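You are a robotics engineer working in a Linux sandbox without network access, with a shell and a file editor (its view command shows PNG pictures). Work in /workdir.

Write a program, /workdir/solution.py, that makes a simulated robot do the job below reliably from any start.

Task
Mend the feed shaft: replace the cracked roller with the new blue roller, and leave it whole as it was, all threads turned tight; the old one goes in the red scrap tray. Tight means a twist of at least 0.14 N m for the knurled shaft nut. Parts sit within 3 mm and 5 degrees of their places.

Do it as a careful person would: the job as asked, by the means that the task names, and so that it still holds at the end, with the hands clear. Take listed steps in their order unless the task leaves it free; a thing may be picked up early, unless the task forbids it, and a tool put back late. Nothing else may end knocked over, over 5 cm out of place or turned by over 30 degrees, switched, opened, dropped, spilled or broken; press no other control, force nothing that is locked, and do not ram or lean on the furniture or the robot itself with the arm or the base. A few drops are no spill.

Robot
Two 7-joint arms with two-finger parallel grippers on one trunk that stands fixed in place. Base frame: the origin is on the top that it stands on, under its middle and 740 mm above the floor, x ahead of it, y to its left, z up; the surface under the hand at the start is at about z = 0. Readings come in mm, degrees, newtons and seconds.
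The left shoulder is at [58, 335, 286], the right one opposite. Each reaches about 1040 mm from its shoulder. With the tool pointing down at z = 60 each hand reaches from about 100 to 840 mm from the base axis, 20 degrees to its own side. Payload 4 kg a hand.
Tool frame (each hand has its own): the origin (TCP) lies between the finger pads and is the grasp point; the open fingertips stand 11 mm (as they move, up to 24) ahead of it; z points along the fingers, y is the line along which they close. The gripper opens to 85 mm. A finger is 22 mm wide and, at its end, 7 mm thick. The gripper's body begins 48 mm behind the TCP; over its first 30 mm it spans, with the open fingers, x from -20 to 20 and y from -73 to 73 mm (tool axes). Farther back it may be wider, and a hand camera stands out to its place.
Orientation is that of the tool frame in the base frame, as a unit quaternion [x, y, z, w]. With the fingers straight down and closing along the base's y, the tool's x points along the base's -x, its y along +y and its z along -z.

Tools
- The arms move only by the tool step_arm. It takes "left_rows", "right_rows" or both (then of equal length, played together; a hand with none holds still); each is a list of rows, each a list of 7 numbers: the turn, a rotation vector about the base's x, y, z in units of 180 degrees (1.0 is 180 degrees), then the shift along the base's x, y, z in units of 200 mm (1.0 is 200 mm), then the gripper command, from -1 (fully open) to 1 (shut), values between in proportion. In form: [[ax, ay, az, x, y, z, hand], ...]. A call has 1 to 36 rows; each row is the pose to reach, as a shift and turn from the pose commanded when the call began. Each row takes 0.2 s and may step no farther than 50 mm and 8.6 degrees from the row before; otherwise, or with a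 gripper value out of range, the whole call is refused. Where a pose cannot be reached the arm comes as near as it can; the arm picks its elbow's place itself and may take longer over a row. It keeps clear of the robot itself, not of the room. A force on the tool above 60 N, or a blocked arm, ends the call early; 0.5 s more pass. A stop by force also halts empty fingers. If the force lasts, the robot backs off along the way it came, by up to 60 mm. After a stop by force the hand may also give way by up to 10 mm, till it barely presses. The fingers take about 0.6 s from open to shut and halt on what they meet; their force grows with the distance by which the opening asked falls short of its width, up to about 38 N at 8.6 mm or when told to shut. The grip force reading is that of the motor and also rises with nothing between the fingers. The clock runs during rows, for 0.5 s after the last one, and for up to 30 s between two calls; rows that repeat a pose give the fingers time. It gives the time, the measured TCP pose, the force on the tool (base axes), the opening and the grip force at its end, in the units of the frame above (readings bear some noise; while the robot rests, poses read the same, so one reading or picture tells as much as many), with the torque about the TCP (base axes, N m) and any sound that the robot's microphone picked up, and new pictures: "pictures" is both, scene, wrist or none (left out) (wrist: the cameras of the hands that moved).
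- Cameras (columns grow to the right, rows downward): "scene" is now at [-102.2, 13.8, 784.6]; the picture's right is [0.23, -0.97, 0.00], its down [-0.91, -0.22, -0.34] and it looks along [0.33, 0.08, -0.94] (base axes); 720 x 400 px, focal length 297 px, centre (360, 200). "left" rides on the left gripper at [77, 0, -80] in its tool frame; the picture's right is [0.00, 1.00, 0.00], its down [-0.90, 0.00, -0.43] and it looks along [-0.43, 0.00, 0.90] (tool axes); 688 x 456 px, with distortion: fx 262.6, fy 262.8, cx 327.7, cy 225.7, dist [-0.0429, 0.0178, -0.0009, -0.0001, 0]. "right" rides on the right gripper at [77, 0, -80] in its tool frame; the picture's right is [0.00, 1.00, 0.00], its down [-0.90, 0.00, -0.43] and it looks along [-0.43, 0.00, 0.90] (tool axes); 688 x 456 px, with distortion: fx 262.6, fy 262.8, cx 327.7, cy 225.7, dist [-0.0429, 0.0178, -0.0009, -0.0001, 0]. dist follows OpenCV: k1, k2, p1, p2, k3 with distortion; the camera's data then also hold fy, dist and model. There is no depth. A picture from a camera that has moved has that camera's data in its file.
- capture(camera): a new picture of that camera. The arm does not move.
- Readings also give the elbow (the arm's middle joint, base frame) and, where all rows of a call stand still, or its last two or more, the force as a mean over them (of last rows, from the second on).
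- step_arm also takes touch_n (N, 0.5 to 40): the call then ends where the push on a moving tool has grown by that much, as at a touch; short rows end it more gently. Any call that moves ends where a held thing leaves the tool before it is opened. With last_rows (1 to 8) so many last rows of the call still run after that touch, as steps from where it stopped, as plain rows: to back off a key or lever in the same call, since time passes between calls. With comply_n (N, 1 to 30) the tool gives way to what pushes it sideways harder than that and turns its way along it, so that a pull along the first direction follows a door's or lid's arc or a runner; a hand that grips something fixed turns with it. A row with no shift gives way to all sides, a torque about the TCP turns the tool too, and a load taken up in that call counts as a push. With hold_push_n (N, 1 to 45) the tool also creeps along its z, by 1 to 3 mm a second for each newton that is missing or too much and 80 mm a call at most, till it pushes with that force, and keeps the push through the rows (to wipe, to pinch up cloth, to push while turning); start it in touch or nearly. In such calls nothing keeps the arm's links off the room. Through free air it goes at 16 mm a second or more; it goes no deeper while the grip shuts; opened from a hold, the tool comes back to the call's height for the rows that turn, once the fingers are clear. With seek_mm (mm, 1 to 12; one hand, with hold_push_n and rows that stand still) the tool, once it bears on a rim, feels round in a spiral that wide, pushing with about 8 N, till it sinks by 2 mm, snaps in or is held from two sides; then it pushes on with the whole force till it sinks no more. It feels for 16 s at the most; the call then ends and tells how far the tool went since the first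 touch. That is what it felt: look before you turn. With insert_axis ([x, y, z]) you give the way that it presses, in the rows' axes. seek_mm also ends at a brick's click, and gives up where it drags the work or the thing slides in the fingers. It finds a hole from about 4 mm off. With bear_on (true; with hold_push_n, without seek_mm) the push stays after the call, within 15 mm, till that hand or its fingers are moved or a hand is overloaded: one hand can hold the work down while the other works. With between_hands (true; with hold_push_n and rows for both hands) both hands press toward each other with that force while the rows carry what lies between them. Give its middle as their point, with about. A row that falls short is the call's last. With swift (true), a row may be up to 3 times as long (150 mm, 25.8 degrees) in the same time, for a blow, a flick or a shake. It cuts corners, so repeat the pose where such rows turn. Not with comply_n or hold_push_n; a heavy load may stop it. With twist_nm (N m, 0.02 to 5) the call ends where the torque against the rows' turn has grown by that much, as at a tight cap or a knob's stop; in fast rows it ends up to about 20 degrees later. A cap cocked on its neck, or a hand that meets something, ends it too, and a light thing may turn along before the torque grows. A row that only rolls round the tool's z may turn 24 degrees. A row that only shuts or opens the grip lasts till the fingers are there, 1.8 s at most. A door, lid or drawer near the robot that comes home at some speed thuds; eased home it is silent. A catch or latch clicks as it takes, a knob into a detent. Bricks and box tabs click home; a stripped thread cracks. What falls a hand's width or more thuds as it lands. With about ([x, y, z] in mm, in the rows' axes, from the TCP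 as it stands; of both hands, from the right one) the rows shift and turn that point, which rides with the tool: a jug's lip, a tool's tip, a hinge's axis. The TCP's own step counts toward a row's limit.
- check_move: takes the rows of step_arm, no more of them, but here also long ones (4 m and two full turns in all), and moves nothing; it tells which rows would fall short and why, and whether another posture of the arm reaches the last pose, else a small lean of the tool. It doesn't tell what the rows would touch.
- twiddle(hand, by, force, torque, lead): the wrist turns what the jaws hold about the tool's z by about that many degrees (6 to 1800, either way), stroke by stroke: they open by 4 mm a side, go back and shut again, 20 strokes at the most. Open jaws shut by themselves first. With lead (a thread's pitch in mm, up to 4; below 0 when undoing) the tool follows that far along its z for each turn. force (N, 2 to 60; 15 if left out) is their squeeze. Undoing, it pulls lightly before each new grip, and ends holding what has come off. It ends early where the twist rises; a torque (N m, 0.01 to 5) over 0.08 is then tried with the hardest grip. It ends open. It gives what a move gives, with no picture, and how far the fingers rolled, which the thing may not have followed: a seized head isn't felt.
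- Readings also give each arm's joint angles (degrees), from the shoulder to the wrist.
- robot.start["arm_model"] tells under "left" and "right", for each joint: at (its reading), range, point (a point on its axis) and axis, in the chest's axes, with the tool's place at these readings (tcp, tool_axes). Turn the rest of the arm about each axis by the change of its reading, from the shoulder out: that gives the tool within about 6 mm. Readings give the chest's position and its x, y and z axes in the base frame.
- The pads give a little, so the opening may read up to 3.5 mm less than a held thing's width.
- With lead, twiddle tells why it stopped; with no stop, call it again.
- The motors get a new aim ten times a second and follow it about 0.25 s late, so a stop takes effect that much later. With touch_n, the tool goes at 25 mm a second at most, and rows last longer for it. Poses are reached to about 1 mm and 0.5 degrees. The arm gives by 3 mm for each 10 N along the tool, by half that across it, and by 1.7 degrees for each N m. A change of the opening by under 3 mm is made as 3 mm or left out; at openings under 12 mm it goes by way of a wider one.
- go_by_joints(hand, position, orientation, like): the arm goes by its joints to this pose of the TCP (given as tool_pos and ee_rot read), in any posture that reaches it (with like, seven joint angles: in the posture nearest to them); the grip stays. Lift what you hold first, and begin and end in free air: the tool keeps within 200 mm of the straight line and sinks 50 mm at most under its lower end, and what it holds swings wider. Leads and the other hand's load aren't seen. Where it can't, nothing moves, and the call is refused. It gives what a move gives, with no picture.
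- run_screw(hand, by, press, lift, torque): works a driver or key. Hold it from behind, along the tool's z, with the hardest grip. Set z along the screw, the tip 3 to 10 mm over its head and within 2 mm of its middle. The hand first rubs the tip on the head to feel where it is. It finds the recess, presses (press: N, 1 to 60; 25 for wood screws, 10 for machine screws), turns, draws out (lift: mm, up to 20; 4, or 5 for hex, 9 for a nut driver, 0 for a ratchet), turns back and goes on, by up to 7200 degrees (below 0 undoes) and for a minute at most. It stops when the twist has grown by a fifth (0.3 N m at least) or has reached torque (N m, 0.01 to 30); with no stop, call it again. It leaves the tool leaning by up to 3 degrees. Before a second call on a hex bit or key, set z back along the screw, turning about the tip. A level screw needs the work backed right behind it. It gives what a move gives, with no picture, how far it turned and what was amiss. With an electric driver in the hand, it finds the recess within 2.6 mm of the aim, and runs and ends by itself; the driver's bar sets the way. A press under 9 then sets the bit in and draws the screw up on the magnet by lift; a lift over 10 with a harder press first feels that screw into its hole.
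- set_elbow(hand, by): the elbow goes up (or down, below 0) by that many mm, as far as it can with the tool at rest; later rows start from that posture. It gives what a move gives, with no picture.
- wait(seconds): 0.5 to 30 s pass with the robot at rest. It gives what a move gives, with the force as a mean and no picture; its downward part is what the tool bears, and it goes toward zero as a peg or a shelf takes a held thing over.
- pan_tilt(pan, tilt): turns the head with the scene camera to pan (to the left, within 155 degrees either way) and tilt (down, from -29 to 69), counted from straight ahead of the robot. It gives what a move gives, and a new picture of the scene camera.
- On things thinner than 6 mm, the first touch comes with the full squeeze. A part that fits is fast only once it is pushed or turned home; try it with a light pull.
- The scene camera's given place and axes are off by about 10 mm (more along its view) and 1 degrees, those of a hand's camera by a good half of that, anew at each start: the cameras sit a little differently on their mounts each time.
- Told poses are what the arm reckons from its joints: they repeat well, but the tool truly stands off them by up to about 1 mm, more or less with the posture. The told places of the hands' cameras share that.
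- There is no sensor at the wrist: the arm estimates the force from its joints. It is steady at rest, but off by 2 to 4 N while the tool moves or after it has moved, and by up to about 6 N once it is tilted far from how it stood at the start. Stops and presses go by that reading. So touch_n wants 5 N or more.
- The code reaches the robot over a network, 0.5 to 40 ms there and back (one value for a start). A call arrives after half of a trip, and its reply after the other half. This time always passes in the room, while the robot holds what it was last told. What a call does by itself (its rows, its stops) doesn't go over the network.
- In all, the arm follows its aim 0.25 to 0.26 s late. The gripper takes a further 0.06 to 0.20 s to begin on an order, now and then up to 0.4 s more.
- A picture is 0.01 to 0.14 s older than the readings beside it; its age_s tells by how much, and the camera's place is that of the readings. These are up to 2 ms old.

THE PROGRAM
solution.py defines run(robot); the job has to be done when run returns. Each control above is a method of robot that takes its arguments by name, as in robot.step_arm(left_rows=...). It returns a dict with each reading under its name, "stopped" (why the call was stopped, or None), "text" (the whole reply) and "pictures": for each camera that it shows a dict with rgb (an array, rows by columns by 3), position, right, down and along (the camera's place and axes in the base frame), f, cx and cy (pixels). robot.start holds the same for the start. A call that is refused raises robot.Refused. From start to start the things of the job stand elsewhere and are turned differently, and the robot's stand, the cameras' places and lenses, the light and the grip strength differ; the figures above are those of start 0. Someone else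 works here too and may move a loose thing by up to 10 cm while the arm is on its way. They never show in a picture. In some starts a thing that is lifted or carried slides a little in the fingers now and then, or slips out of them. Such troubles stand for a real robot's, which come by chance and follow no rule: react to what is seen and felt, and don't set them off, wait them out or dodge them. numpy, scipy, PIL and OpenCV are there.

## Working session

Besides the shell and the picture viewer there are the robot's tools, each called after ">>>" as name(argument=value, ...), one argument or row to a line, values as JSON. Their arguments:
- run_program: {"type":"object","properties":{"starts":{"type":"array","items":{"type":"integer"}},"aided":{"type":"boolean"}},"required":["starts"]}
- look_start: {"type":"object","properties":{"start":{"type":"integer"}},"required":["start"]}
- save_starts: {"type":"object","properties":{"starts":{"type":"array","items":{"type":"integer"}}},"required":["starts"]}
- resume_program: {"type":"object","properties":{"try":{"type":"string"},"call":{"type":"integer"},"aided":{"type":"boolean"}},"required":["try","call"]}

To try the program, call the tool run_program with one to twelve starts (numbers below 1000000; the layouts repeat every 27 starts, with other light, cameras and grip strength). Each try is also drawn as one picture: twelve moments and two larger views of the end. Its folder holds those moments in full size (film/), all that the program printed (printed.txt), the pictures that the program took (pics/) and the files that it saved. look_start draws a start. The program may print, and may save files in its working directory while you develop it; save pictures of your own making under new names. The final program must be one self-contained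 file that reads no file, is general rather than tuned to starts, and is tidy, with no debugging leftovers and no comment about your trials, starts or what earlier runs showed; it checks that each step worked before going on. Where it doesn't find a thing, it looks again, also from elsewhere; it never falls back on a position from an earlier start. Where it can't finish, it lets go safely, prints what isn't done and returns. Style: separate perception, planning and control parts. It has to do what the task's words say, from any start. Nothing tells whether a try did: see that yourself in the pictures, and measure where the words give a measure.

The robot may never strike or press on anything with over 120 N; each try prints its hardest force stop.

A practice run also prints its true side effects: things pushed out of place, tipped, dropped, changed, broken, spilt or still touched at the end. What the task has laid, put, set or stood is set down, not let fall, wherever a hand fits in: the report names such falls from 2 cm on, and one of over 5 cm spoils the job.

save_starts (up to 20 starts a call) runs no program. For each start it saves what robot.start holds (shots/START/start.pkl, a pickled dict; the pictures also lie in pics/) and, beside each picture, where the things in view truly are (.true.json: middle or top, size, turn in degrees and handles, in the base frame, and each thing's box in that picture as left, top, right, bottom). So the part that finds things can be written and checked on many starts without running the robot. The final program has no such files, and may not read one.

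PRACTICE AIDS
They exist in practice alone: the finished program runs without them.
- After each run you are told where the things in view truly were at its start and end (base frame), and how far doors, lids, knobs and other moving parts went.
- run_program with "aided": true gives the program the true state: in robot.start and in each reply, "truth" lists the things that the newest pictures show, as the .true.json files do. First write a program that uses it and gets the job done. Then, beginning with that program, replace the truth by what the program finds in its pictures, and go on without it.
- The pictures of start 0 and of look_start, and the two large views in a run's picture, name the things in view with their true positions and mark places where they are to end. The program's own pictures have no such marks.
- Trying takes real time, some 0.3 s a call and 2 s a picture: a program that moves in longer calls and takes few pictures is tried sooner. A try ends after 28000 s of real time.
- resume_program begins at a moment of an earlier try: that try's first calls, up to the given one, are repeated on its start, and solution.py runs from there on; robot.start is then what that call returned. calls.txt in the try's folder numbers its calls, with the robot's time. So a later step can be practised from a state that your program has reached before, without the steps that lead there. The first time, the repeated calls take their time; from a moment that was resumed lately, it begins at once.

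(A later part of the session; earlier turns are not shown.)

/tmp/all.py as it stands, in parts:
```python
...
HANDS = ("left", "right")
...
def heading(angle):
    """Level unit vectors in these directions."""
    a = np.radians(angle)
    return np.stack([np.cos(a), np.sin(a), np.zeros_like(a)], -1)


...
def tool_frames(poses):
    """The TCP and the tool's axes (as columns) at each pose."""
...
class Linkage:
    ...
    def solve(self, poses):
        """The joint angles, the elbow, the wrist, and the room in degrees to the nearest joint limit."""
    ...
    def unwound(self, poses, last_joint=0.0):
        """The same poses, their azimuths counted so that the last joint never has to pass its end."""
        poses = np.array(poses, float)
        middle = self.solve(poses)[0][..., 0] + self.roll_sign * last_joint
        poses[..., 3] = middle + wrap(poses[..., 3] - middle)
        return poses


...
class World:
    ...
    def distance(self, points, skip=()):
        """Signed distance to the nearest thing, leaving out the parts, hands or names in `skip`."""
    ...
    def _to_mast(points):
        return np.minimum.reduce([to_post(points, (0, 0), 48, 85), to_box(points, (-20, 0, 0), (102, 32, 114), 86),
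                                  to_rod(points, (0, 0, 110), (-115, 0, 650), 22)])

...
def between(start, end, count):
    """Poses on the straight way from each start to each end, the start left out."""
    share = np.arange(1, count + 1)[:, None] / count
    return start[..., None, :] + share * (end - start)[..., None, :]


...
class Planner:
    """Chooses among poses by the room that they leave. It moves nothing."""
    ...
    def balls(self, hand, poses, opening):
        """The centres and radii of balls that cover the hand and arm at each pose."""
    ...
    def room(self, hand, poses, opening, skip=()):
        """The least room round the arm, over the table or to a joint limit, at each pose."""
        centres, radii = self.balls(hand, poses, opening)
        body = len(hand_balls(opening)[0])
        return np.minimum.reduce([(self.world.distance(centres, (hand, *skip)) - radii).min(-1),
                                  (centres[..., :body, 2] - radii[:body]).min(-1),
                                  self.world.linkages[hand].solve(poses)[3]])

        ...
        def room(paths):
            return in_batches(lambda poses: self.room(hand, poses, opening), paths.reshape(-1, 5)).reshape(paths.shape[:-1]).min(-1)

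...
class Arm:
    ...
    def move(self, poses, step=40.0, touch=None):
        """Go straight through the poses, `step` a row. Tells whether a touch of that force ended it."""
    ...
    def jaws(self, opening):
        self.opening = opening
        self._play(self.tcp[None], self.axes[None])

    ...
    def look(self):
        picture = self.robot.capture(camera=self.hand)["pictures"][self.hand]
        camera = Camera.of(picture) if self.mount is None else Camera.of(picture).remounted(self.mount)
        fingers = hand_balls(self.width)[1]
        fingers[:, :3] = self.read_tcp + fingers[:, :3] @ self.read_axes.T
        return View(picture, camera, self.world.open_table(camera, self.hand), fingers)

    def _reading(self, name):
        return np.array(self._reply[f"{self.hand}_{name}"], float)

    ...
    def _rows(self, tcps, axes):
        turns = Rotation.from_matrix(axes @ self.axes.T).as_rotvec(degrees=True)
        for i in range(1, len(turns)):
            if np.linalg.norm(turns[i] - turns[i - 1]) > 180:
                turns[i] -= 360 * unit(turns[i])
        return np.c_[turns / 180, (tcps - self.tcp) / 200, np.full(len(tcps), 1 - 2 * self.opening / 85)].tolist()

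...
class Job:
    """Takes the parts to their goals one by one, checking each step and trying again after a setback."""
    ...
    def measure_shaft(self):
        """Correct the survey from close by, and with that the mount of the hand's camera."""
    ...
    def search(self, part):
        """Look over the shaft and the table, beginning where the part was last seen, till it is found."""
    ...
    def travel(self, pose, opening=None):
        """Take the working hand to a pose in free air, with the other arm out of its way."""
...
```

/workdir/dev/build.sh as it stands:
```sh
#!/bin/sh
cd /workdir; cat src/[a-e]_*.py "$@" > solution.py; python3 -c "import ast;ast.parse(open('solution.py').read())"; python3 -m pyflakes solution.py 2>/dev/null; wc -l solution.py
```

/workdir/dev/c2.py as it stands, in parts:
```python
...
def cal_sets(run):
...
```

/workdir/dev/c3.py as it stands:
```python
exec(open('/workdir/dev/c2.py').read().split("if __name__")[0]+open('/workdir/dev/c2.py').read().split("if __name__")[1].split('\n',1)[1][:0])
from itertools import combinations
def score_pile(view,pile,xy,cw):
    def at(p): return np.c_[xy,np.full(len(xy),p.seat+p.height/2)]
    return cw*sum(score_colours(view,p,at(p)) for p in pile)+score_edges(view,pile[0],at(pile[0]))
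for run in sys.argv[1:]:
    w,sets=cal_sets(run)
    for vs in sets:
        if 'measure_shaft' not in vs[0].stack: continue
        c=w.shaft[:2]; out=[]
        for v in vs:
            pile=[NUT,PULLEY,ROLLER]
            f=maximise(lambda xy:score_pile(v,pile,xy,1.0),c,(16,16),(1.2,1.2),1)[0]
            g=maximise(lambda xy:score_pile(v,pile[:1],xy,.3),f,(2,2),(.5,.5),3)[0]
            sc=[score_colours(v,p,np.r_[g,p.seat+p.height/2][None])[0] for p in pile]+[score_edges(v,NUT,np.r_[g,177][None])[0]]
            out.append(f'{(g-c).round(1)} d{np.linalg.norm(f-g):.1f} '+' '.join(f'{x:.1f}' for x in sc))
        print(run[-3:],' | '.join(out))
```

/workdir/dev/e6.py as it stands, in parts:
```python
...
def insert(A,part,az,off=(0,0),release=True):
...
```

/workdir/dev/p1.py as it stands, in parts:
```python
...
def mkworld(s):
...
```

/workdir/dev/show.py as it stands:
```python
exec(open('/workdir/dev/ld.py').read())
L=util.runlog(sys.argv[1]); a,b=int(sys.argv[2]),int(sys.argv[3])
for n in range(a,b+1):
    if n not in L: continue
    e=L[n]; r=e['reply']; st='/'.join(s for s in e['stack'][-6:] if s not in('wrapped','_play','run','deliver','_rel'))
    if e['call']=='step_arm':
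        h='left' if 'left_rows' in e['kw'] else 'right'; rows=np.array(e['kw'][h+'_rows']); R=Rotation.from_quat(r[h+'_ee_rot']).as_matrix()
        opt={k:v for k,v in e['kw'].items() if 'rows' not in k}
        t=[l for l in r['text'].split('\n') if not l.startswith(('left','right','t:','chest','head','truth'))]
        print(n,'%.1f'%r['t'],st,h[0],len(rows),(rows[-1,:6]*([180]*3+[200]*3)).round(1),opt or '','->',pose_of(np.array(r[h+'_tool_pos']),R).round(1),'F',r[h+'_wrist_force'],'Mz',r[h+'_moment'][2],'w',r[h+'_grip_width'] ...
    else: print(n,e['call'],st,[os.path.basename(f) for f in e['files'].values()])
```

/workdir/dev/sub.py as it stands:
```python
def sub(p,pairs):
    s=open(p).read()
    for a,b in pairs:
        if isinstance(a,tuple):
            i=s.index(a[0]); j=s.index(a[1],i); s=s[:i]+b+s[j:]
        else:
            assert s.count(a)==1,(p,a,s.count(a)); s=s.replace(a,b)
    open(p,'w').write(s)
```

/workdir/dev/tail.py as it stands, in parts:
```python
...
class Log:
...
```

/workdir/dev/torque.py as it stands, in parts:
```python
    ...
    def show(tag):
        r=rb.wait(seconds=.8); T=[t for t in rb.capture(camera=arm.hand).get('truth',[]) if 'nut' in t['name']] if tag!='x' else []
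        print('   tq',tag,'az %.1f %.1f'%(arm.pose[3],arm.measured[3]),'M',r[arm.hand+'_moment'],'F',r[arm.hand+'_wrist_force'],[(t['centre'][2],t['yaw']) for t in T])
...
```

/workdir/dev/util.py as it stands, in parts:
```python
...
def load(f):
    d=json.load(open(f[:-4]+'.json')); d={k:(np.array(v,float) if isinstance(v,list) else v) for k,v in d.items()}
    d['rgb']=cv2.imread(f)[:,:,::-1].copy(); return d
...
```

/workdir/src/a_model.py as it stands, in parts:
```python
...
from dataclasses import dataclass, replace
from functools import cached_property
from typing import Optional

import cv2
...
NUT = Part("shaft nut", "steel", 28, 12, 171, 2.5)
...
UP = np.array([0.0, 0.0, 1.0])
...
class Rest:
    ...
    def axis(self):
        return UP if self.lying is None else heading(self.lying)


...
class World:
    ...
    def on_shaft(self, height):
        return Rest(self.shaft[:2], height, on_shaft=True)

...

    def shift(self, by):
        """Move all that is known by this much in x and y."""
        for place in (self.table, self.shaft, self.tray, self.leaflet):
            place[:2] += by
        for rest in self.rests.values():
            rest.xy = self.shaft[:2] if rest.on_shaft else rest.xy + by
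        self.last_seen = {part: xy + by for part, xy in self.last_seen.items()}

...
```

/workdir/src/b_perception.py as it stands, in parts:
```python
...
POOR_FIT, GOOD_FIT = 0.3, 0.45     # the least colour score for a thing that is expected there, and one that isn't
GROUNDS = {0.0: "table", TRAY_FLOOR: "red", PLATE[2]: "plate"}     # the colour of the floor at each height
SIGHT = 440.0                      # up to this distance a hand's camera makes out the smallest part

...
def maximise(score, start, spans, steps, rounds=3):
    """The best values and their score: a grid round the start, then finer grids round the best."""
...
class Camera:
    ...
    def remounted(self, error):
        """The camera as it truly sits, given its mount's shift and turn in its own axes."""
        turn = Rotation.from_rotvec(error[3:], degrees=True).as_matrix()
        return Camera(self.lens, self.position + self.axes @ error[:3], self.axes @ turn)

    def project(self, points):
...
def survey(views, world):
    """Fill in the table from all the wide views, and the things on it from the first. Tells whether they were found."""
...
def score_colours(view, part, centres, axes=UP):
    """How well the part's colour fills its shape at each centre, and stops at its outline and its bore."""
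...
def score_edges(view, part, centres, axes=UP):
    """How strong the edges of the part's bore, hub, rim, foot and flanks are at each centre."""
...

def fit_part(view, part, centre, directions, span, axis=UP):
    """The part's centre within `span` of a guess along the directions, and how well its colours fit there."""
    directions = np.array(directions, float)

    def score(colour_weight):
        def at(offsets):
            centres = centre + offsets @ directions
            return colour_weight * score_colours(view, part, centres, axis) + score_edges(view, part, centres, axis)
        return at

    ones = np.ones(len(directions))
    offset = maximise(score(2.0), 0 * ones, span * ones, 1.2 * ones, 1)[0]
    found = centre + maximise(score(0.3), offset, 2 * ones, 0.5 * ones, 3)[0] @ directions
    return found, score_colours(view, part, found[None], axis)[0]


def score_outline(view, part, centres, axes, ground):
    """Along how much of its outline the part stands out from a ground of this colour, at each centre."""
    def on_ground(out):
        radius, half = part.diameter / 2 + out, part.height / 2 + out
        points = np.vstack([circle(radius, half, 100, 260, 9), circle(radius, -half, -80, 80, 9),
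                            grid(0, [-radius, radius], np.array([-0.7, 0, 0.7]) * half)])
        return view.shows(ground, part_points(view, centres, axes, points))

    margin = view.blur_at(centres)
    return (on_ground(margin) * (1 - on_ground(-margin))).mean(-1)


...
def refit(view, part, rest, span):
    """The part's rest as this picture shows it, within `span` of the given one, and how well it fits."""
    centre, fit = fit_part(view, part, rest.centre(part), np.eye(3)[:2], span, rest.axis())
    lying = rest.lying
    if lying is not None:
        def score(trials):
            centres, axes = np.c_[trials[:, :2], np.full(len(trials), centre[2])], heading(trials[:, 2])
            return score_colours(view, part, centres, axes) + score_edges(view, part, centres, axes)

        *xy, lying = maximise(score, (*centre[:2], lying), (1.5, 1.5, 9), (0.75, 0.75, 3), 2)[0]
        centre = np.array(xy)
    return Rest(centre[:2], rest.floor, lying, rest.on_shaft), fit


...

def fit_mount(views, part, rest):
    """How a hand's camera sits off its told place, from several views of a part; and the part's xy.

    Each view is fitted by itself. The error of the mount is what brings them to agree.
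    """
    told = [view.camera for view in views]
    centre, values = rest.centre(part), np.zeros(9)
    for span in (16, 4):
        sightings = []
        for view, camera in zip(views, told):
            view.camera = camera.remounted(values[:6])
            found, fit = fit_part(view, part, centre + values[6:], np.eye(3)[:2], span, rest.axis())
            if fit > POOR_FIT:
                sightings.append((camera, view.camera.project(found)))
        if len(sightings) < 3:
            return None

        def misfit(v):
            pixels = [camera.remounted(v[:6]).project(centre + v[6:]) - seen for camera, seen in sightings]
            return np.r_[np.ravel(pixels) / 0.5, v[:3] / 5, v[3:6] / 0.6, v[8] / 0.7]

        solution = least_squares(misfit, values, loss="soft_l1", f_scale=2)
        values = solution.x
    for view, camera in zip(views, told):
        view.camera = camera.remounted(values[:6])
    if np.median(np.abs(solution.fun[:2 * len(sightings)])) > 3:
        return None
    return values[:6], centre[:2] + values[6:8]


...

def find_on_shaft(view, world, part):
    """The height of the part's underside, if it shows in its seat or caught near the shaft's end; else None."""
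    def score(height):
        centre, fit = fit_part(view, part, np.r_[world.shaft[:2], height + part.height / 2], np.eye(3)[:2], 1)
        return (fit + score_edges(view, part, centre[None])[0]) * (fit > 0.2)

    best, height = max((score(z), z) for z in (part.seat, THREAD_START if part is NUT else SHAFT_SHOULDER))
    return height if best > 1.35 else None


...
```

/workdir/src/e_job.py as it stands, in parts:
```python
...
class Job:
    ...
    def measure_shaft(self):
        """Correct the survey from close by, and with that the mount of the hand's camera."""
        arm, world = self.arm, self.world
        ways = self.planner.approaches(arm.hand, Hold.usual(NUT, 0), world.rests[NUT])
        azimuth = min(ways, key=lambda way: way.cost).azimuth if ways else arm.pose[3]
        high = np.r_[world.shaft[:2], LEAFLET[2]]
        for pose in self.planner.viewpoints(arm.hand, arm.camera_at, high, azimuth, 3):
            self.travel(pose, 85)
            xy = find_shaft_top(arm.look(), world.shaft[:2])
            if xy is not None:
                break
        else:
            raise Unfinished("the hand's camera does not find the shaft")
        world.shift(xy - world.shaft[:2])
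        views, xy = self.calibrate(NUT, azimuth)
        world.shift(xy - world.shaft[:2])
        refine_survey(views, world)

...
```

```bash
cd /workdir && python3 - <<'E'
s=open('dev/c2.py').read(); open('dev/cs.py','w').write(s[:s.rindex("if __name__")])
s=open('dev/c3.py').read().split('\n',1)[1]; open('dev/c3.py','w').write("exec(open('/workdir/dev/cs.py').read())\n"+s)
E
python3 dev/c3.py runs/012_start* runs/009_start*
```

```text
109 [1.8 0.4] d2.0 0.5 0.3 0.5 1.9 | [-0.7 -0.5] d1.7 0.5 0.6 0.7 1.8 | [2.2 0.6] d1.1 0.5 0.6 0.7 1.3 | [0.8 2.3] d1.1 0.5 0.4 0.7 1.7 | [-0.7  0.8] d2.1 0.4 0.3 0.4 1.3
110 [-2.5  1. ] d0.2 0.5 0.6 0.8 1.8 | [-0.3  0.6] d1.1 0.5 0.4 0.6 2.0 | [ 0.1 -0.2] d0.2 0.4 0.6 0.8 1.8 | [ 2.1 -0.8] d0.5 0.5 0.5 0.8 2.0 | [-0.1 -1.5] d1.6 0.5 0.4 0.4 1.4
111 [3.9 1.8] d1.6 0.5 0.5 0.7 2.1 | [5.4 1.6] d1.0 0.4 0.7 0.9 1.7 | [0.9 4.5] d0.4 0.3 0.7 0.9 1.7 | [-3.3  2.7] d1.0 0.5 0.6 0.4 1.3 | [-5.2  1.7] d1.9 0.5 0.6 0.8 2.0
112 [ 5.  -2.5] d0.2 0.5 0.7 0.9 2.2 | [ 7.  -4.3] d0.7 0.5 0.8 0.8 1.8 | [5.7 4.6] d0.4 0.3 0.8 1.0 1.9 | [-2.7  5.4] d0.7 0.5 0.7 0.9 2.1 | [-1.2  5.7] d1.2 0.4 0.5 0.4 1.5
114 [-3.4  3. ] d1.2 0.4 0.5 0.8 1.2 | [-2.1  1.6] d1.9 0.5 0.4 0.7 1.4 | [-3.7 -0.6] d1.4 0.5 0.4 0.7 1.4 | [-0.6 -2.3] d3.0 0.5 0.4 0.6 1.4 | [ 3.  -1.9] d0.9 0.5 0.4 0.7 1.8
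115 [-4.   1.2] d1.2 0.5 0.5 0.7 1.8 | [-2.   3.7] d1.6 0.5 0.4 0.6 2.1 | [-1.2 -2.1] d1.3 0.4 0.6 0.7 1.7 | [ 0.3 -3.9] d1.3 0.5 0.3 0.5 1.3 | [ 1.  -0.9] d1.8 0.5 0.5 0.7 1.8
116 [0.9 3.7] d1.4 0.5 0.4 0.8 2.1 | [-1.   0.6] d0.7 0.5 0.5 0.8 1.7 | [-2.7  0.6] d1.1 0.5 0.7 0.8 1.6 | [-1.2 -0.9] d1.5 0.5 0.5 0.8 1.4 | [ 0.4 -2.8] d0.9 0.5 0.4 0.5 2.1
117 [2.4 2.2] d1.4 0.5 0.5 0.7 1.9 | [7.2 3. ] d1.3 0.5 0.4 0.6 2.0 | [0.7 6.3] d0.7 0.4 0.5 0.6 1.8 | [-6.2  3.1] d1.6 0.5 0.2 0.2 1.5 | [-4.2  3.1] d0.9 0.5 0.5 0.8 1.8
118 [8.4 0.4] d1.2 0.3 0.4 0.5 1.2 | [ 5.  -1.3] d1.3 0.3 0.5 0.6 1.3 | [4.2 7.4] d0.6 0.4 0.5 0.6 1.1 | [-3.7  5.7] d1.6 0.3 0.3 0.0 1.5 | [-3.4  5.7] d0.9 0.3 0.4 0.7 1.3
118 [ 8.4 -1. ] d1.2 0.3 0.4 0.5 1.2 | [ 4.9 -2. ] d1.4 0.3 0.5 0.6 1.3 | [5.2 6.8] d0.6 0.4 0.5 0.6 1.1 | [-2.9  6.9] d2.2 0.3 0.4 0.7 1.3 | [-5.1  4.9] d1.5 0.4 0.3 0.3 1.4
119 [-0.4 -6.9] d1.8 0.5 0.3 0.6 1.1 | [ 4.7 -1.8] d2.2 0.5 0.2 0.3 1.4 | [ 4.3 -1.3] d2.1 0.5 0.5 0.6 1.1 | [-0.6  0.6] d1.9 0.5 0.4 0.7 1.5 | [0.9 7. ] d0.9 0.5 0.4 0.6 1.8
120 [-4.1 -5.1] d1.9 0.5 0.3 0.7 1.2 | [ 1.7 -2.7] d2.2 0.4 0.2 0.3 2.0 | [ 0.2 -3.2] d2.4 0.1 0.5 0.7 1.3 | [1.5 0. ] d1.5 0.5 0.4 0.7 1.7 | [4.3 3.7] d1.3 0.5 0.3 0.5 2.0
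127 [-2.5  3.7] d1.3 0.5 0.6 0.8 1.2 | [0.4 4.9] d1.6 0.5 0.5 0.9 1.8 | [-5.2 -1.4] d1.4 -0.0 0.6 0.8 1.3 | [-1.3 -3.2] d1.3 0.5 0.4 0.5 2.1 | [-1.8 -5.7] d1.1 0.5 0.4 0.8 1.5
t81 [ 8.5 -3.3] d0.3 0.4 0.6 0.8 1.9 | [ 8.6 -2.4] d1.2 0.5 0.6 0.8 2.0 | [6.  5.8] d0.2 0.4 0.8 0.9 1.5 | [-1.5  9.1] d0.7 0.4 0.6 0.0 2.0 | [-4.6  5.6] d0.8 0.5 0.7 0.8 1.9
t86 [-7.3  1.7] d1.4 0.4 0.6 0.8 1.1 | [-6.8  2.8] d1.8 0.4 0.3 0.7 1.6 | [-7.3 -7.9] d1.5 0.4 0.5 0.7 1.1 | [ 4.6 -6.3] d1.5 0.5 0.5 0.8 1.5 | [ 6.2 -5.8] d0.3 0.5 0.4 0.6 1.9
t99 [-2.7  1.6] d0.5 0.5 0.6 0.7 1.4 | [-1.   0.7] d0.7 0.5 0.5 0.7 1.6 | [0.4 3.8] d0.4 0.4 0.6 0.7 1.3 | [-0.6  4.2] d0.8 0.5 0.4 0.7 1.7 | [2.9 2.8] d1.8 0.5 0.4 0.5 1.7
```

```bash
cd /workdir && python3 - <<'E'
import sys; sys.path.insert(0,'dev')
from sub import sub
sub('src/b_perception.py',[
(('def fit_part(','def score_outline('),'''def fit_part(view, part, centre, span, axis=UP, beneath=()):
    """The part's centre within `span` of a guess, and how well its colours and those of the parts beneath it fit."""
    def at(xy, z):
        return np.c_[xy, np.full(len(xy), z)]

    def colours(xy):
        return score_colours(view, part, at(xy, centre[2]), axis)

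    def all_colours(xy):
        lower = [score_colours(view, known, at(xy, known.seat + known.height / 2)) for known in beneath]
        return np.mean([colours(xy), *lower], 0)

    def edges(xy):
        return score_edges(view, part, at(xy, centre[2]), axis)

    xy = maximise(lambda p: (2 + len(beneath) / 2) * all_colours(p) + edges(p), centre[:2], (span, span), (1.2, 1.2), 1)[0]
    reach = 3 if beneath else 2
    xy = maximise(lambda p: 0.3 * colours(p) + edges(p), xy, (reach, reach), (0.5, 0.5))[0]
    return np.r_[xy, centre[2]], all_colours(xy[None])[0]


'''),
('centre, fit = fit_part(view, part, rest.centre(part), np.eye(3)[:2], span, rest.axis())','centre, fit = fit_part(view, part, rest.centre(part), span, rest.axis())'),
(('def fit_mount(','def find_on_shaft('),'''def fit_mount(views, world, part):
    """How a hand's camera sits off its told place, from several views of a part; and the part's xy.

    Each view is fitted by itself. The error of the mount is what brings them to agree; if no
    likely error does, even with a stray view left out, the answer is None.
    """
    told, rest = [view.camera for view in views], world.rests[part]
    centre, values = rest.centre(part), np.zeros(9)

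    def misfit(v, sightings):
        pixels = [camera.remounted(v[:6]).project(centre + v[6:]) - seen for camera, seen in sightings]
        return np.r_[np.ravel(pixels) / 0.7, v[:6] / MOUNT_SPREAD, v[8] / 0.7]

    for span, fewest in ((16, 3), (3, 4)):
        sightings = []
        for view, camera in zip(views, told):
            view.camera = camera.remounted(values[:6])
            found, fit = fit_part(view, part, centre + values[6:], span, rest.axis(), world.beneath(part))
            if fit > POOR_FIT / 2:
                sightings.append((camera, view.camera.project(found)))
        fits = [(least_squares(misfit, values, args=(chosen,)), len(views) - count)
                for count in range(fewest, len(sightings) + 1) for chosen in combinations(sightings, count)]
        cost, values = min(((fit.cost + 8 * strays, fit.x) for fit, strays in fits),
                           key=lambda pair: pair[0], default=(np.inf, None))
        if cost > 25:
            return None
    for view, camera in zip(views, told):
        view.camera = camera.remounted(values[:6])
    return values[:6], centre[:2] + values[6:8]


def find_shaft_top(view, world):
    """The xy of the nut over the pulley, within 50 mm of where the survey has it; None if they do not show."""
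    centre, fit = fit_part(view, NUT, world.rests[NUT].centre(NUT), 50, beneath=world.beneath(NUT))
    return centre[:2] if fit > POOR_FIT else None


'''),
("fit_part(view, part, np.r_[world.shaft[:2], height + part.height / 2], np.eye(3)[:2], 1)","fit_part(view, part, world.on_shaft(height).centre(part), 1)"),
('SIGHT = 440.0  ','MOUNT_SPREAD = np.array([4, 4, 6, 0.5, 0.5, 0.5])    # how far a hand\'s camera tends to be shifted and turned\nSIGHT = 440.0  '),
])
sub('src/a_model.py',[
('from functools import cached_property\n','from functools import cached_property\nfrom itertools import combinations\n'),
('    def shift(self, by):','''    def beneath(self, part):
        """The two largest parts close under this one on the shaft, which help to make it out."""
        rest = self.rests[part]
        lower = [known for known, at in self.rests.items() if at.on_shaft and 0 < rest.floor - at.floor < 60]
        return sorted(lower, key=lambda known: -known.diameter)[:2] if rest.on_shaft else []

    def shift(self, by):'''),
])
sub('src/e_job.py',[
('find_shaft_top(arm.look(), world.shaft[:2])','find_shaft_top(arm.look(), world)'),
('fit_mount(views, part, rest)','fit_mount(views, self.world, part)'),
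])
E
cat > dev/c4.py <<'E'
exec(open('/workdir/dev/cs.py').read())
rng=np.random.default_rng(0)
_ls=least_squares; costs=[]
def least_squares(*a,**k):
    r=_ls(*a,**k); costs.append((len(k['args'][0]),r.cost)); return r
for run in sys.argv[1:]:
    w,sets=cal_sets(run); true=w.shaft[:2].copy()
    for vs in sets:
        if 'measure_shaft' not in vs[0].stack: continue
        told=[v.camera for v in vs]; out=[]
        for k in range(4):
            for v,c in zip(vs,told): v.camera=c
            w.shift(true+rng.uniform(-8,8,2)*(k>0)-w.shaft[:2]); costs.clear(); t0=time.time()
            r=fit_mount(vs,w,NUT)
            out.append('None' if r is None else (f'{r[0].round(1)} ' if k==0 else '')+f'{(r[1]-true).round(1)} c{costs[-1][1]:.1f}/{costs[-1][0]}')
        print(run[-3:],' | '.join(out),f'{time.time()-t0:.1f}s')
E
python3 dev/c4.py runs/012_start* runs/009_start*
```

```text
109 [-1.6  1.5 -3.7 -0.   0.3  0.2] [0.3 0.4] c0.8/5 | [0.2 0.4] c0.9/5 | [0.3 0.4] c0.9/5 | [0.3 0.4] c0.9/5 0.5s
110 [ 0.3  0.8 -4.1  0.3 -0.3  0.2] [ 0.1 -0.1] c0.9/5 | [ 0.1 -0.1] c1.0/5 | [ 0.1 -0.1] c0.9/5 | [ 0.1 -0.1] c0.9/5 0.5s
111 [ 1.8  1.   3.4 -0.   0.6 -0. ] [0.3 1.1] c1.2/5 | [0.3 1.1] c1.2/5 | [0.3 1.1] c1.2/5 | [0.3 1.1] c1.3/5 0.5s
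112 [ 1.9  2.7  5.1 -0.4  0.2 -0.3] [1.  0.4] c1.4/5 | [1.  0.4] c1.3/5 | [1.  0.4] c1.4/5 | [1.  0.4] c1.4/5 0.5s
114 [-0.5  3.7 -2.4 -0.2  0.2  0.4] [0.6 1.1] c1.2/5 | [0.6 1.1] c1.3/5 | [0.6 1. ] c1.2/5 | [0.6 1.1] c1.2/5 0.5s
115 [-3.4 -0.1 -6.   0.4  0.6 -0.4] [-0.   0.1] c3.4/5 | [-0.1  0.1] c3.5/5 | [-0.   0.1] c3.4/5 | [-0.   0.1] c3.4/5 0.5s
116 [ 1.4 -2.3 -5.4 -0.3 -0.2  0. ] [ 0.6 -0.3] c1.2/5 | [ 0.6 -0.3] c1.2/5 | [ 0.6 -0.3] c1.1/5 | [ 0.6 -0.3] c1.2/5 0.5s
117 [ 4.   2.4 -6.5 -0.3  0.2  0.4] [-0.5  0.5] c2.0/5 | [-0.5  0.5] c2.0/5 | [-0.5  0.5] c1.9/5 | [-0.5  0.5] c2.0/5 0.5s
118 [ 3.9  3.8 -3.5 -0.4  0.   0.2] [0.3 0.6] c1.9/5 | [0.3 0.6] c1.8/5 | [0.3 0.6] c1.8/5 | [0.3 0.5] c1.8/5 0.5s
118 [ 4.2  3.9 -3.6 -0.5 -0.   0.2] [0.4 0.6] c2.1/5 | [0.4 0.6] c2.0/5 | [0.3 0.6] c2.1/5 | [0.4 0.6] c2.1/5 0.5s
119 [  2.1  -1.  -11.7   0.1   0.1  -0.2] [ 0.1 -0.9] c2.3/5 | [ 0.1 -0.9] c2.3/5 | [ 0.1 -0.9] c2.3/5 | [ 0.1 -0.9] c2.3/5 0.5s
120 [ 2.1  1.3 -7.6  0.4  0.3  0.3] [-0.4 -0.5] c2.1/5 | [-0.3 -0.5] c2.1/5 | [-0.4 -0.5] c2.2/5 | [-0.3 -0.5] c2.1/5 0.5s
127 [-2.8  3.1 -3.5 -0.2 -0.1  0.1] [0.1 0. ] c0.9/5 | [0. 0.] c0.9/5 | [ 0.1 -0. ] c0.9/5 | [ 0.1 -0. ] c0.9/5 0.5s
t81 [ 1.2  3.4  4.7 -0.7  0.4  0.7] [0.7 0.5] c3.7/5 | [0.7 0.5] c3.8/5 | [0.7 0.5] c3.8/5 | [0.7 0.4] c3.6/5 0.5s
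t86 [2.6 7.3 1.5 0.2 0.2 0.1] [-0.  -0.4] c2.8/5 | [-0.  -0.4] c2.7/5 | [-0.  -0.4] c2.8/5 | [-0.  -0.4] c2.8/5 0.5s
t99 [ 2.4  1.4 -3.   0.1 -0.  -0.1] [0.4 1.1] c0.6/5 | [0.4 1.1] c0.6/5 | [0.5 1.1] c0.7/5 | [0.5 1.1] c0.7/5 0.5s
```

```bash
cd /workdir && sed -i 's/if cost > 25:/if cost > 20:/' src/b_perception.py && cat > dev/x2.py <<'E'

import pickle
def run(robot):
    robot=Log(robot); job=Job(robot); job.survey(); job.measure_shaft(); arm=job.arm; P=job.planner; w=job.world
    def chk(poses):
        path=[arm.pose]
        for pose in poses: path += list(between(path[-1], pose, int(np.linalg.norm((pose - path[-1])[3:]) / 45) + 1))
        t=robot.r.check_move(**{f"{arm.hand}_rows": arm._rows(*tool_frames(path[1:]))})['text']
        return t
    job.travel(np.array([187.1,-11.9,228.8,180,-45]),32)
    arm.move(np.array([87.5,-11.9,64,180,-45])); arm.move([[65.5,-11.8,28,180,-45],[65.5,-11.8,16,180,-45]],step=5,touch=12)
    print(arm.measured, arm._reading('joint angles'))
    for op in (32,17,0):
        arm.jaws(op)
        for d in ([0,0,12],[0,0,30],[5,0,12],[-5,0,0],[-10,0,0],[22,0,48]):
            print(op,d,round(float(P.room(arm.hand,arm.pose+np.r_[d,0,0],op)),1),chk([arm.pose+np.r_[d,0,0]])[:200].replace('\n',' / '))
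    arm.jaws(32); arm.move([[87.5,-11.9,50,180,-45],[187.1,-11.9,228.8,180,-45]])
    rng=np.random.default_rng(1); res=[]
    job.travel(np.array([230,-30,228.8,90,0]),32)
    while len(res)<260:
        a=rng.uniform(-100,100); r=rng.uniform(55,170); xy=r*heading(a)[:2]
        pose=w.linkages[arm.hand].unwound(np.r_[xy,rng.choice([12,16,30,60,120,229]),rng.uniform(-180,180),rng.choice([0,20,30,-25,-45])])
        centres,radii=P.balls(arm.hand,pose,32); d=(w._to_mast(centres)-radii)
        if not (-15<d.min()<30) or w.linkages[arm.hand].solve(pose)[3]<10 or (w.distance(centres,HANDS+('shaft','tray','plate'))-radii).min()<d.min()-1: continue
        out=pose+np.r_[150*heading(a)[:2],0,0,0]; out[2]=max(out[2],100); hi=out.copy(); hi[2]=229
        t=chk([hi,out,pose]); res.append((pose,d,t))
    pickle.dump(res,open('probe.pkl','wb'))
E
dev/build.sh dev/tail.py dev/x2.py
```

```text
1839 solution.py
```

>>> run_program(
  starts=[115],
  aided=true,
)

```text
start 115: the program ran to its end; ended at 62 s after 313 calls; force stops 0; side effects: none; picture: runs/013_start115/film.png
truly, at the start (base frame, mm): drive gear middle [143.0, 171.0, 41.0], turned -89.0 degrees; short spacer middle [143.0, 171.0, 54.0], turned -89.0 degrees; blue roller middle [261.0, 171.0, 12.0], turned -4.0 degrees; blue roller middle [143.0, 171.0, 132.0], turned -89.0 degrees; belt pulley middle [143.0, 171.0, 164.0], turned -89.0 degrees; knurled shaft nut middle [143.0, 171.0, 177.0], turned -89.0 degrees; cracked roller middle [143.0, 171.0, 74.0], turned -89.0 degrees; feed scrap top [191.0, -117.0, 4.0], turned -89.0 degrees; leaflet middle [454.0, 162.0, 133.0], turned -92.0 degrees
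truly, at the end (base frame, mm): drive gear middle [143.0, 171.0, 41.0], turned -89.0 degrees; short spacer middle [143.0, 171.0, 54.0], turned -89.0 degrees; blue roller middle [261.0, 171.0, 12.0], turned -4.0 degrees; blue roller middle [143.0, 171.0, 132.0], turned -89.0 degrees; belt pulley middle [143.0, 171.0, 164.0], turned -89.0 degrees; knurled shaft nut middle [143.0, 171.0, 177.0], turned -89.0 degrees; cracked roller middle [143.0, 171.0, 74.0], turned -89.0 degrees; feed scrap top [191.0, -117.0, 4.0], turned -89.0 degrees; red scrap tray middle [191.0, -117.0, 15.0], turned -89.0 degrees; leaflet middle [454.0, 162.0, 133.0], turned -92.0 degrees
[3 4s] survey shaft [137.2 147.6 -89.3] tray [ 183.4 -137.4   91.7] leaf [444.3 137.9 -91.6] table [263.3 140.  -88.3] spare None hand right
[24 30s] calibrate [-2.19, -0.39, -5.37, 0.35, 0.39, -0.57] [143.3 171.2] views 5
[24 30s] measure_shaft shaft [143.3 171.2 -89. ] tray [ 188.5 -110.8   90.3] leaf [450.5 161.5 -91.6] table [269.5 163.6 -88.3] spare Rest(xy=array([261.1, 170.9]), floor=np.float64(0.0), lying=None, on_shaft=False) hand right
[ 65.6 -12.   15.8 180.  -45. ] [ 10.5  88.7 -78.  114.8  50.6  57.2  71.8]
32 [0, 0, 12] 6.0 right hand would fall short: row 1 (row 1: the arm would meet the robot's body; short by 5.0 mm and 0.0 degrees; no clear posture reaches the last pose from here; it does with the tool turned by [7.0,
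32 [0, 0, 30] 0.6 right hand would fall short: row 1 (row 1: the arm would meet the robot's body; short by 23.0 mm and 0.0 degrees; another posture of the arm reaches the last pose)
32 [5, 0, 12] 9.6 every row is in reach
32 [-5, 0, 0] 1.1 every row is in reach
32 [-10, 0, 0] -3.9 every row is in reach
32 [22, 0, 48] 8.5 every row is in reach
17 [0, 0, 12] 5.1 right hand would fall short: row 1 (row 1: the arm would meet the robot's body; short by 5.0 mm and 0.0 degrees; no clear posture reaches the last pose from here; it does with the tool turned by [7.0,
17 [0, 0, 30] 0.4 right hand would fall short: row 1 (row 1: the arm would meet the robot's body; short by 23.0 mm and 0.0 degrees; no clear posture reaches the last pose from here; it does with the tool turned by [0.0
17 [5, 0, 12] 9.6 every row is in reach
17 [-5, 0, 0] 0.1 every row is in reach
17 [-10, 0, 0] -4.9 every row is in reach
17 [22, 0, 48] 8.5 every row is in reach
0 [0, 0, 12] 5.6 right hand would fall short: row 1 (row 1: the arm would meet the robot's body; short by 5.0 mm and 0.0 degrees; no clear posture reaches the last pose from here; it does with the tool turned by [7.0,
0 [0, 0, 30] 0.3 right hand would fall short: row 1 (row 1: the arm would meet the robot's body; short by 23.0 mm and 0.0 degrees; no clear posture reaches the last pose from here; it does with the tool turned by [-11
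0 [5, 0, 12] 9.6 every row is in reach
0 [-5, 0, 0] 0.7 every row is in reach
0 [-10, 0, 0] -4.3 every row is in reach
0 [22, 0, 48] 8.5 every row is in reach
```

```bash
cd /workdir && cat > dev/c5.py <<'E'
exec(open('/workdir/dev/p1.py').read().split("if __name__")[0])
import re
res=pickle.load(open('runs/013_start115/probe.pkl','rb')); st,w,_=mkworld(7); P=Planner(w)
rows=[]
for pose,d,t in res:
    m=re.search(r"row (\d+): ([^;]*); short by ([\d.]+) mm and ([\d.]+)",t); nrows=None
    rows.append((d.min(),d.argmin(),pose,m.groups() if m else None,t))
rows.sort(key=lambda r:r[0])
for lo in range(-15,30,5):
    rr=[r for r in rows if lo<=r[0]<lo+5]; print(lo,len(rr),sum(r[3] is not None for r in rr))
for r in rows:
    if r[0]>1 and r[3]: print(f'{r[0]:.1f} ball {r[1]}',r[2].round(),r[3],r[4][:60])
E
python3 dev/c5.py
```

```text
-15 22 7
-10 26 15
-5 47 16
0 27 6
5 34 7
10 20 7
15 29 9
20 25 13
25 30 10
2.5 ball 22 [ 32. -59. 120.  60.   0.] ('2', 'joint 4 at its end (1 is at the shoulder)', '25.0', '0.0') right hand would fall short: row 2 (row 2: joint 4 at its en
2.5 ball 9 [ 39. 153. 120. 249.  20.] ('3', 'the arm would meet the other arm', '3.0', '2.0') right hand would fall short: row 3, 4, 5, 6 (row 3: the arm 
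2.7 ball 0 [ 18. 125.  16. -55.   0.] ('4', 'the arm would meet the other arm', '72.0', '29.0') right hand would fall short: row 4, 5, 6 (row 4: the arm wou
3.7 ball 26 [-18. 113.  30.  89.   0.] ('1', 'the arm would meet the other arm', '25.0', '0.0') right hand would fall short: row 1, 2 (row 1: the arm would 
3.8 ball 0 [ 29. 167.  12. -73.  20.] ('4', 'the arm would meet the other arm', '64.0', '28.0') right hand would fall short: row 4, 5, 6 (row 4: the arm wou
5.1 ball 3 [  25. -125.  120.   81.   20.] ('1', "the arm would meet the robot's body", '17.0', '1.0') right hand would fall short: row 1, 2, 3 (row 1: the arm wou
6.7 ball 24 [-13. 125.  30. 112.  20.] ('1', 'the arm would meet the other arm', '163.0', '12.0') right hand would fall short: row 1, 2, 3 (row 1: the arm wou
7.0 ball 0 [ 56. 118.  30. 230.   0.] ('4', 'the arm would meet the other arm', '32.0', '15.0') right hand would fall short: row 4, 5, 6 (row 4: the arm wou
7.4 ball 21 [  0.  97.  60. 177. -25.] ('3', 'the arm would meet the other arm', '54.0', '14.0') right hand would fall short: row 3, 4, 5 (row 3: the arm wou
7.5 ball 17 [ 25.  57. 120. 239. -45.] ('4', 'joint 6 at its end (1 is at the shoulder)', '35.0', '19.0') right hand would fall short: row 4, 5 (row 4: joint 6 at its
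7.8 ball 21 [ 41.  75.  12. 117.  20.] ('1', 'the arm would meet the other arm', '56.0', '7.0') right hand would fall short: row 1, 2, 3 (row 1: the arm wou
9.3 ball 0 [ 70. 142.  16. -74.   0.] ('4', 'the arm would meet the other arm', '6.0', '3.0') right hand would fall short: row 4, 5, 6 (row 4: the arm wou
10.0 ball 22 [ 41. 101.  12. 134.   0.] ('1', 'the arm would meet the other arm', '47.0', '7.0') right hand would fall short: row 1, 2, 3 (row 1: the arm wou
10.2 ball 26 [-12. 117.  30. 182.   0.] ('3', 'the arm would meet the other arm', '83.0', '19.0') right hand would fall short: row 3, 4, 5 (row 3: the arm wou
10.5 ball 21 [ 90.  60.  12. 124.  30.] ('4', 'the arm would meet the other arm', '113.0', '0.0') right hand would fall short: row 4 (row 4: the arm would mee
10.6 ball 25 [ 79. 144. 120. -28. -25.] ('3', 'the arm would meet the other arm', '48.0', '17.0') right hand would fall short: row 3, 4, 5 (row 3: the arm wou
10.9 ball 25 [ 10. 146. 229. 129.  20.] ('1', 'the arm would meet the other arm', '164.0', '18.0') right hand would fall short: row 1, 2, 3 (row 1: the arm wou
13.5 ball 22 [ 27. 118.  30. 143. -25.] ('2', 'the arm would meet the other arm', '20.0', '3.0') right hand would fall short: row 2, 3, 4 (row 2: the arm wou
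13.7 ball 26 [11. 81. 30. 86.  0.] ('1', 'the arm would meet the other arm', '57.0', '1.0') right hand would fall short: row 1, 2, 3 (row 1: the arm wou
15.3 ball 25 [ -9. 132.  12.  58.   0.] ('1', 'the arm would meet the other arm', '117.0', '9.0') right hand would fall short: row 1, 2, 3 (row 1: the arm wou
16.2 ball 7 [  3. 144.  30. 112. -25.] ('1', 'the arm would meet the other arm', '50.0', '4.0') right hand would fall short: row 1, 2, 3 (row 1: the arm wou
16.3 ball 25 [ 75. 124. 229. -22. -25.] ('3', 'the arm would meet the other arm', '27.0', '10.0') right hand would fall short: row 3, 4, 5 (row 3: the arm wou
16.4 ball 11 [ 2. 83. 30. 61. 20.] ('1', 'the arm would meet the other arm', '90.0', '9.0') right hand would fall short: row 1, 2, 3 (row 1: the arm wou
17.0 ball 24 [ 85.  96.  16. 133.  30.] ('2', 'the arm would meet the other arm', '38.0', '8.0') right hand would fall short: row 2, 3, 4 (row 2: the arm wou
17.5 ball 0 [ 28. 130.  12. 224.   0.] ('3', 'the arm would meet the other arm', '83.0', '32.0') right hand would fall short: row 3, 4, 5 (row 3: the arm wou
18.2 ball 18 [43. 77. 60. 98. 20.] ('1', 'the arm would meet the other arm', '41.0', '3.0') right hand would fall short: row 1, 2, 3 (row 1: the arm wou
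18.8 ball 26 [ 69.  81. 120. 146.  20.] ('2', 'the arm would meet the other arm', '20.0', '5.0') right hand would fall short: row 2, 3, 4 (row 2: the arm wou
20.0 ball 21 [-15. 103.  30. 212. -25.] ('3', 'the arm would meet the other arm', '83.0', '26.0') right hand would fall short: row 3, 4, 5 (row 3: the arm wou
20.0 ball 25 [-15. 140. 120.  40. -45.] ('2', "the arm would meet the robot's body", '124.0', '20.0') right hand would fall short: row 2, 3, 4 (row 2: the arm wou
20.2 ball 14 [36. 80. 60. 50. 20.] ('1', 'the arm would meet the other arm', '23.0', '4.0') right hand would fall short: row 1, 2, 3 (row 1: the arm wou
20.4 ball 22 [  4. 127.  30. 159. -25.] ('2', 'the arm would meet the other arm', '62.0', '12.0') right hand would fall short: row 2, 3, 4 (row 2: the arm wou
20.7 ball 14 [ 78.  78.  60. -51. -25.] ('5', 'the arm would meet the other arm', '23.0', '0.0') right hand would fall short: row 5, 6 (row 5: the arm would 
21.1 ball 0 [ 77.  51.  12. 227. -45.] ('4', 'joint 6 at its end (1 is at the shoulder)', '17.0', '12.0') right hand would fall short: row 4, 5 (row 4: joint 6 at its
21.3 ball 0 [ 14. 144. 120. 258.   0.] ('3', 'the arm would meet the other arm', '14.0', '6.0') right hand would fall short: row 3, 4, 5, 6 (row 3: the arm 
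21.4 ball 14 [34. 81. 30. 50. 20.] ('1', 'the arm would meet the other arm', '27.0', '4.0') right hand would fall short: row 1, 2, 3 (row 1: the arm wou
21.6 ball 0 [  51. -112.  229.  124.    0.] ('1', "the arm would meet the robot's body", '12.0', '2.0') right hand would fall short: row 1, 2 (row 1: the arm would 
22.0 ball 21 [ 17. -83. 229.  35.   0.] ('2', "the arm would meet the robot's body", '20.0', '4.0') right hand would fall short: row 2, 3 (row 2: the arm would 
23.7 ball 21 [ 18.  58. 229.  83.   0.] ('1', 'the arm would meet the other arm', '19.0', '0.0') right hand would fall short: row 1, 2 (row 1: the arm would 
24.2 ball 26 [  4. 124.  30. -33.   0.] ('3', 'the arm would meet the other arm', '94.0', '31.0') right hand would fall short: row 3, 4, 5 (row 3: the arm wou
24.3 ball 18 [ 90.  78. 120. 129.  30.] ('3', 'the arm would meet the other arm', '88.0', '0.0') right hand would fall short: row 3, 4 (row 3: the arm would 
24.9 ball 12 [ 29.  86. 120.  -4.  20.] ('3', 'the arm would meet the other arm', '14.0', '5.0') right hand would fall short: row 3, 4 (row 3: the arm would 
25.9 ball 26 [  0. 120. 120. 101.   0.] ('1', 'the arm would meet the other arm', '108.0', '3.0') right hand would fall short: row 1, 2, 3 (row 1: the arm wou
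26.0 ball 14 [43. 88. 60. 40. 30.] ('2', 'the arm would meet the other arm', '18.0', '4.0') right hand would fall short: row 2, 3, 4 (row 2: the arm wou
26.3 ball 22 [ 70. 115.  16. 190.   0.] ('4', 'the arm would meet the other arm', '74.0', '0.0') right hand would fall short: row 4, 5 (row 4: the arm would 
26.9 ball 9 [  55. -157.  229.  141.   20.] ('2', "the arm would meet the robot's body", '74.0', '14.0') right hand would fall short: row 2, 3, 4 (row 2: the arm wou
27.2 ball 17 [ 65.  80. 120. 236. -45.] ('4', 'joint 6 at its end (1 is at the shoulder)', '38.0', '23.0') right hand would fall short: row 4, 5, 6 (row 4: joint 6 at 
27.5 ball 5 [  4.  69. 229.  89.   0.] ('1', 'the arm would meet the other arm', '44.0', '0.0') right hand would fall short: row 1, 2 (row 1: the arm would 
27.6 ball 0 [ 10. 126. 229. 221.   0.] ('3', 'the arm would meet the other arm', '93.0', '33.0') right hand would fall short: row 3, 4, 5 (row 3: the arm wou
27.6 ball 25 [ 34.  85. 229. -63. -25.] ('4', 'the arm would meet the other arm', '41.0', '21.0') right hand would fall short: row 4, 5, 6 (row 4: the arm wou
27.9 ball 0 [ 27.  92.  60. 227. -25.] ('4', 'the arm would meet the other arm', '48.0', '21.0') right hand would fall short: row 4, 5, 6 (row 4: the arm wou
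28.4 ball 11 [19. 99. 30. 29. 30.] ('2', 'the arm would meet the other arm', '70.0', '14.0') right hand would fall short: row 2, 3, 4 (row 2: the arm wou
```

```bash
cd /workdir && python3 dev/show.py runs/012_start112 100 118 | cut -c1-210; echo; python3 dev/show.py runs/012_start112 256 272 | cut -c1-210
```

```text
100 165.4 fetch/begin/travel/move r 4 [  0.    0.   -0.  -97.1  62.8   0. ]  -> [159.2 143.5 229.  110.3   0.3] F [1.2, -1.7, -2.1] Mz -0.06 w 31.6 
101 check_move fetch/begin/can_follow []
102 167.0 fetch/take_from_shaft/move r 5 [  0.    0.    0.    0.    0.  -59.4]  -> [158.9 143.3 169.4 110.3   0.2] F [1.2, 0.8, -1.3] Mz 0.05 w 31.6 
103 168.1 fetch/take_from_shaft/move r 3 [  0.   0.   0.   0.   0. -15.] {'touch_n': 15} -> [159.6 143.1 154.6 110.3   0.4] F [3.2, 1.6, 1.2] Mz 0.02 w 31.6 
104 169.0 fetch/take_from_shaft/grasp/jaws r 1 [0. 0. 0. 0. 0. 0.]  -> [159.6 143.1 154.7 110.3   0.4] F [3.1, 1.7, 1.4] Mz 0.01 w 16.8 
105 171.3 ascend/shift/move r 9 [ 0.  0.  0.  0.  0. 44.] {'touch_n': 25} -> [159.6 142.8 198.9 110.2   0.2] F [2.1, -0.6, -2.9] Mz -0.11 w 16.8 
106 172.4 ascend/shift/move r 3 [ 0.   0.   0.   0.   0.  30.4]  -> [159.5 143.2 229.4 110.2   0.2] F [0.7, 1.0, -1.4] Mz -0.01 w 16.8 
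107 check_move put/begin/travel/can_follow []
108 174.0 put/begin/travel/move r 4 [   0.     0.    20.     9.6 -112.5    0. ]  -> [168.8  30.3 228.2 129.9   0.3] F [1.6, 1.3, -1.7] Mz -0.01 w 16.8 
109 check_move put/begin/can_follow []
110 capture put/look ['136_right.png']
111 175.8 put/set_down/move r 6 [   0.     0.     0.     0.     0.  -170.4]  -> [169.   30.1  58.4 129.9   0.3] F [2.4, -0.2, -1.5] Mz 0.02 w 16.8 
112 177.8 put/set_down/move r 4 [  0.   0.   0.   0.   0. -36.] {'touch_n': 10} -> [169.2  30.   22.  129.9   0.3] F [2.2, -0.7, -0.9] Mz 0.13 w 16.8 
113 179.6 put/set_down/lower/shift/move r 10 [  0.   0.   0.   0.   0. -26.] {'touch_n': 5} -> [168.5  30.2  10.9 129.9   0.3] F [1.6, 1.4, -0.1] Mz -0.04 w 16.8 stopped in row 7 (right hand): the force on the 
114 180.7 put/set_down/lower/shift/move r 6 [  0.    0.    0.    0.    0.  -14.3] {'touch_n': 5} -> [168.6  30.3  10.8 129.9   0.3] F [1.6, 1.3, -0.7] Mz -0.05 w 16.8 stopped in row 3 (right hand): the force on
115 181.8 put/set_down/release/jaws r 1 [0. 0. 0. 0. 0. 0.]  -> [168.6  30.3  10.8 129.9   0.3] F [1.6, 1.4, -0.8] Mz -0.04 w 31.6 
116 183.1 put/set_down/move r 4 [ 0.   0.   0.   0.   0.  47.8]  -> [169.5  30.4  59.  129.9   0.4] F [2.5, -1.3, -2.8] Mz 0.06 w 32.0 
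117 capture put/set_down/look ['144_right.png']
118 185.6 ascend/move r 9 [  0.    0.    0.    0.    0.  170.4]  -> [169.1  30.5 229.6 130.3   0.3] F [1.3, 0.0, -3.5] Mz 0.08 w 31.6 

256 369.2 fetch/take_from_table/move r 11 [  0.    0.    0.    0.2   0.3 -48. ] {'touch_n': 12} -> [167.8  31.3  10.2 -50.2   0.2] F [-0.9, -0.1, 0.1] Mz 0.06 w 31.6 
257 capture fetch/take_from_table/aim/look ['296_right.png']
258 370.2 fetch/take_from_table/grasp/jaws r 1 [0. 0. 0. 0. 0. 0.]  -> [168.2  31.3  10.1 -50.2   0.2] F [-1.4, 0.2, -0.2] Mz 0.12 w 16.8 
259 capture fetch/take_from_table/grasp/look ['298_right.png']
260 373.2 ascend/move r 12 [  0.    0.    0.    0.1   0.2 218.4]  -> [168.7  30.9 229.5 -50.3   0.1] F [3.4, 0.0, -3.5] Mz 0.06 w 16.8 
261 check_move put/begin/travel/can_follow []
262 374.7 put/begin/travel/move r 4 [  0.    0.    0.   -8.9 112.4   0. ]  -> [159.5 143.7 228.7 -50.3   0.2] F [2.4, -1.1, -0.6] Mz 0.0 w 16.8 
263 check_move put/begin/can_follow []
264 capture put/look ['303_right.png']
265 375.9 slide_on/meet_shaft/settle/move r 3 [  0.    0.    0.    0.    0.  -28.9]  -> [159.5 144.  199.9 -50.3   0.1] F [0.8, 0.3, 0.8] Mz 0.16 w 16.8 
266 378.6 meet_shaft/lower/shift/move r 10 [  0.   0.   0.   0.   0. -28.] {'touch_n': 6} -> [159.8 144.1 179.  -50.3   0.1] F [1.9, 0.4, 0.0] Mz 0.0 w 16.8 stopped in row 10 (right hand): the force on the tool
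267 379.7 meet_shaft/lower/shift/move r 3 [ 0.   0.   0.   0.   0.  -6.9] {'touch_n': 6} -> [159.8 144.1 179.  -50.3   0.1] F [2.2, 0.4, -0.7] Mz 0.05 w 16.8 stopped in row 3 (right hand): the force on the tool
268 380.9 put/slide_on/lower/shift/move r 14 [  0.    0.    0.    0.    0.  -36.9] {'touch_n': 8} -> [159.8 144.1 179.  -50.3   0.1] F [1.7, 0.2, -0.2] Mz 0.05 w 16.8 stopped in row 3 (right hand): the force on
269 385.0 put/slide_on/wobble r 18 [ 0.   0.   0.   0.   0.  -2.5]  -> [159.9 143.7 176.8 -50.3  -0.2] F [1.2, -0.3, 0.3] Mz 0.04 w 16.8 
270 387.9 put/slide_on/lower/shift/move r 13 [  0.    0.    0.    0.    0.  -34.4] {'touch_n': 8} -> [159.5 143.8 153.8 -50.3  -0.2] F [0.8, 0.4, 0.6] Mz 0.16 w 16.8 stopped in row 12 (right hand): the force on
271 389.1 put/slide_on/lower/shift/move r 5 [  0.    0.    0.    0.    0.  -11.7] {'touch_n': 8} -> [159.6 143.9 153.8 -50.3  -0.2] F [1.2, 0.6, 0.4] Mz 0.07 w 16.8 stopped in row 4 (right hand): the force on t
272 390.1 put/slide_on/release/jaws r 1 [0. 0. 0. 0. 0. 0.]  -> [159.5 143.9 153.7 -50.3  -0.2] F [1.3, 0.9, -0.4] Mz 0.07 w 31.6 
```

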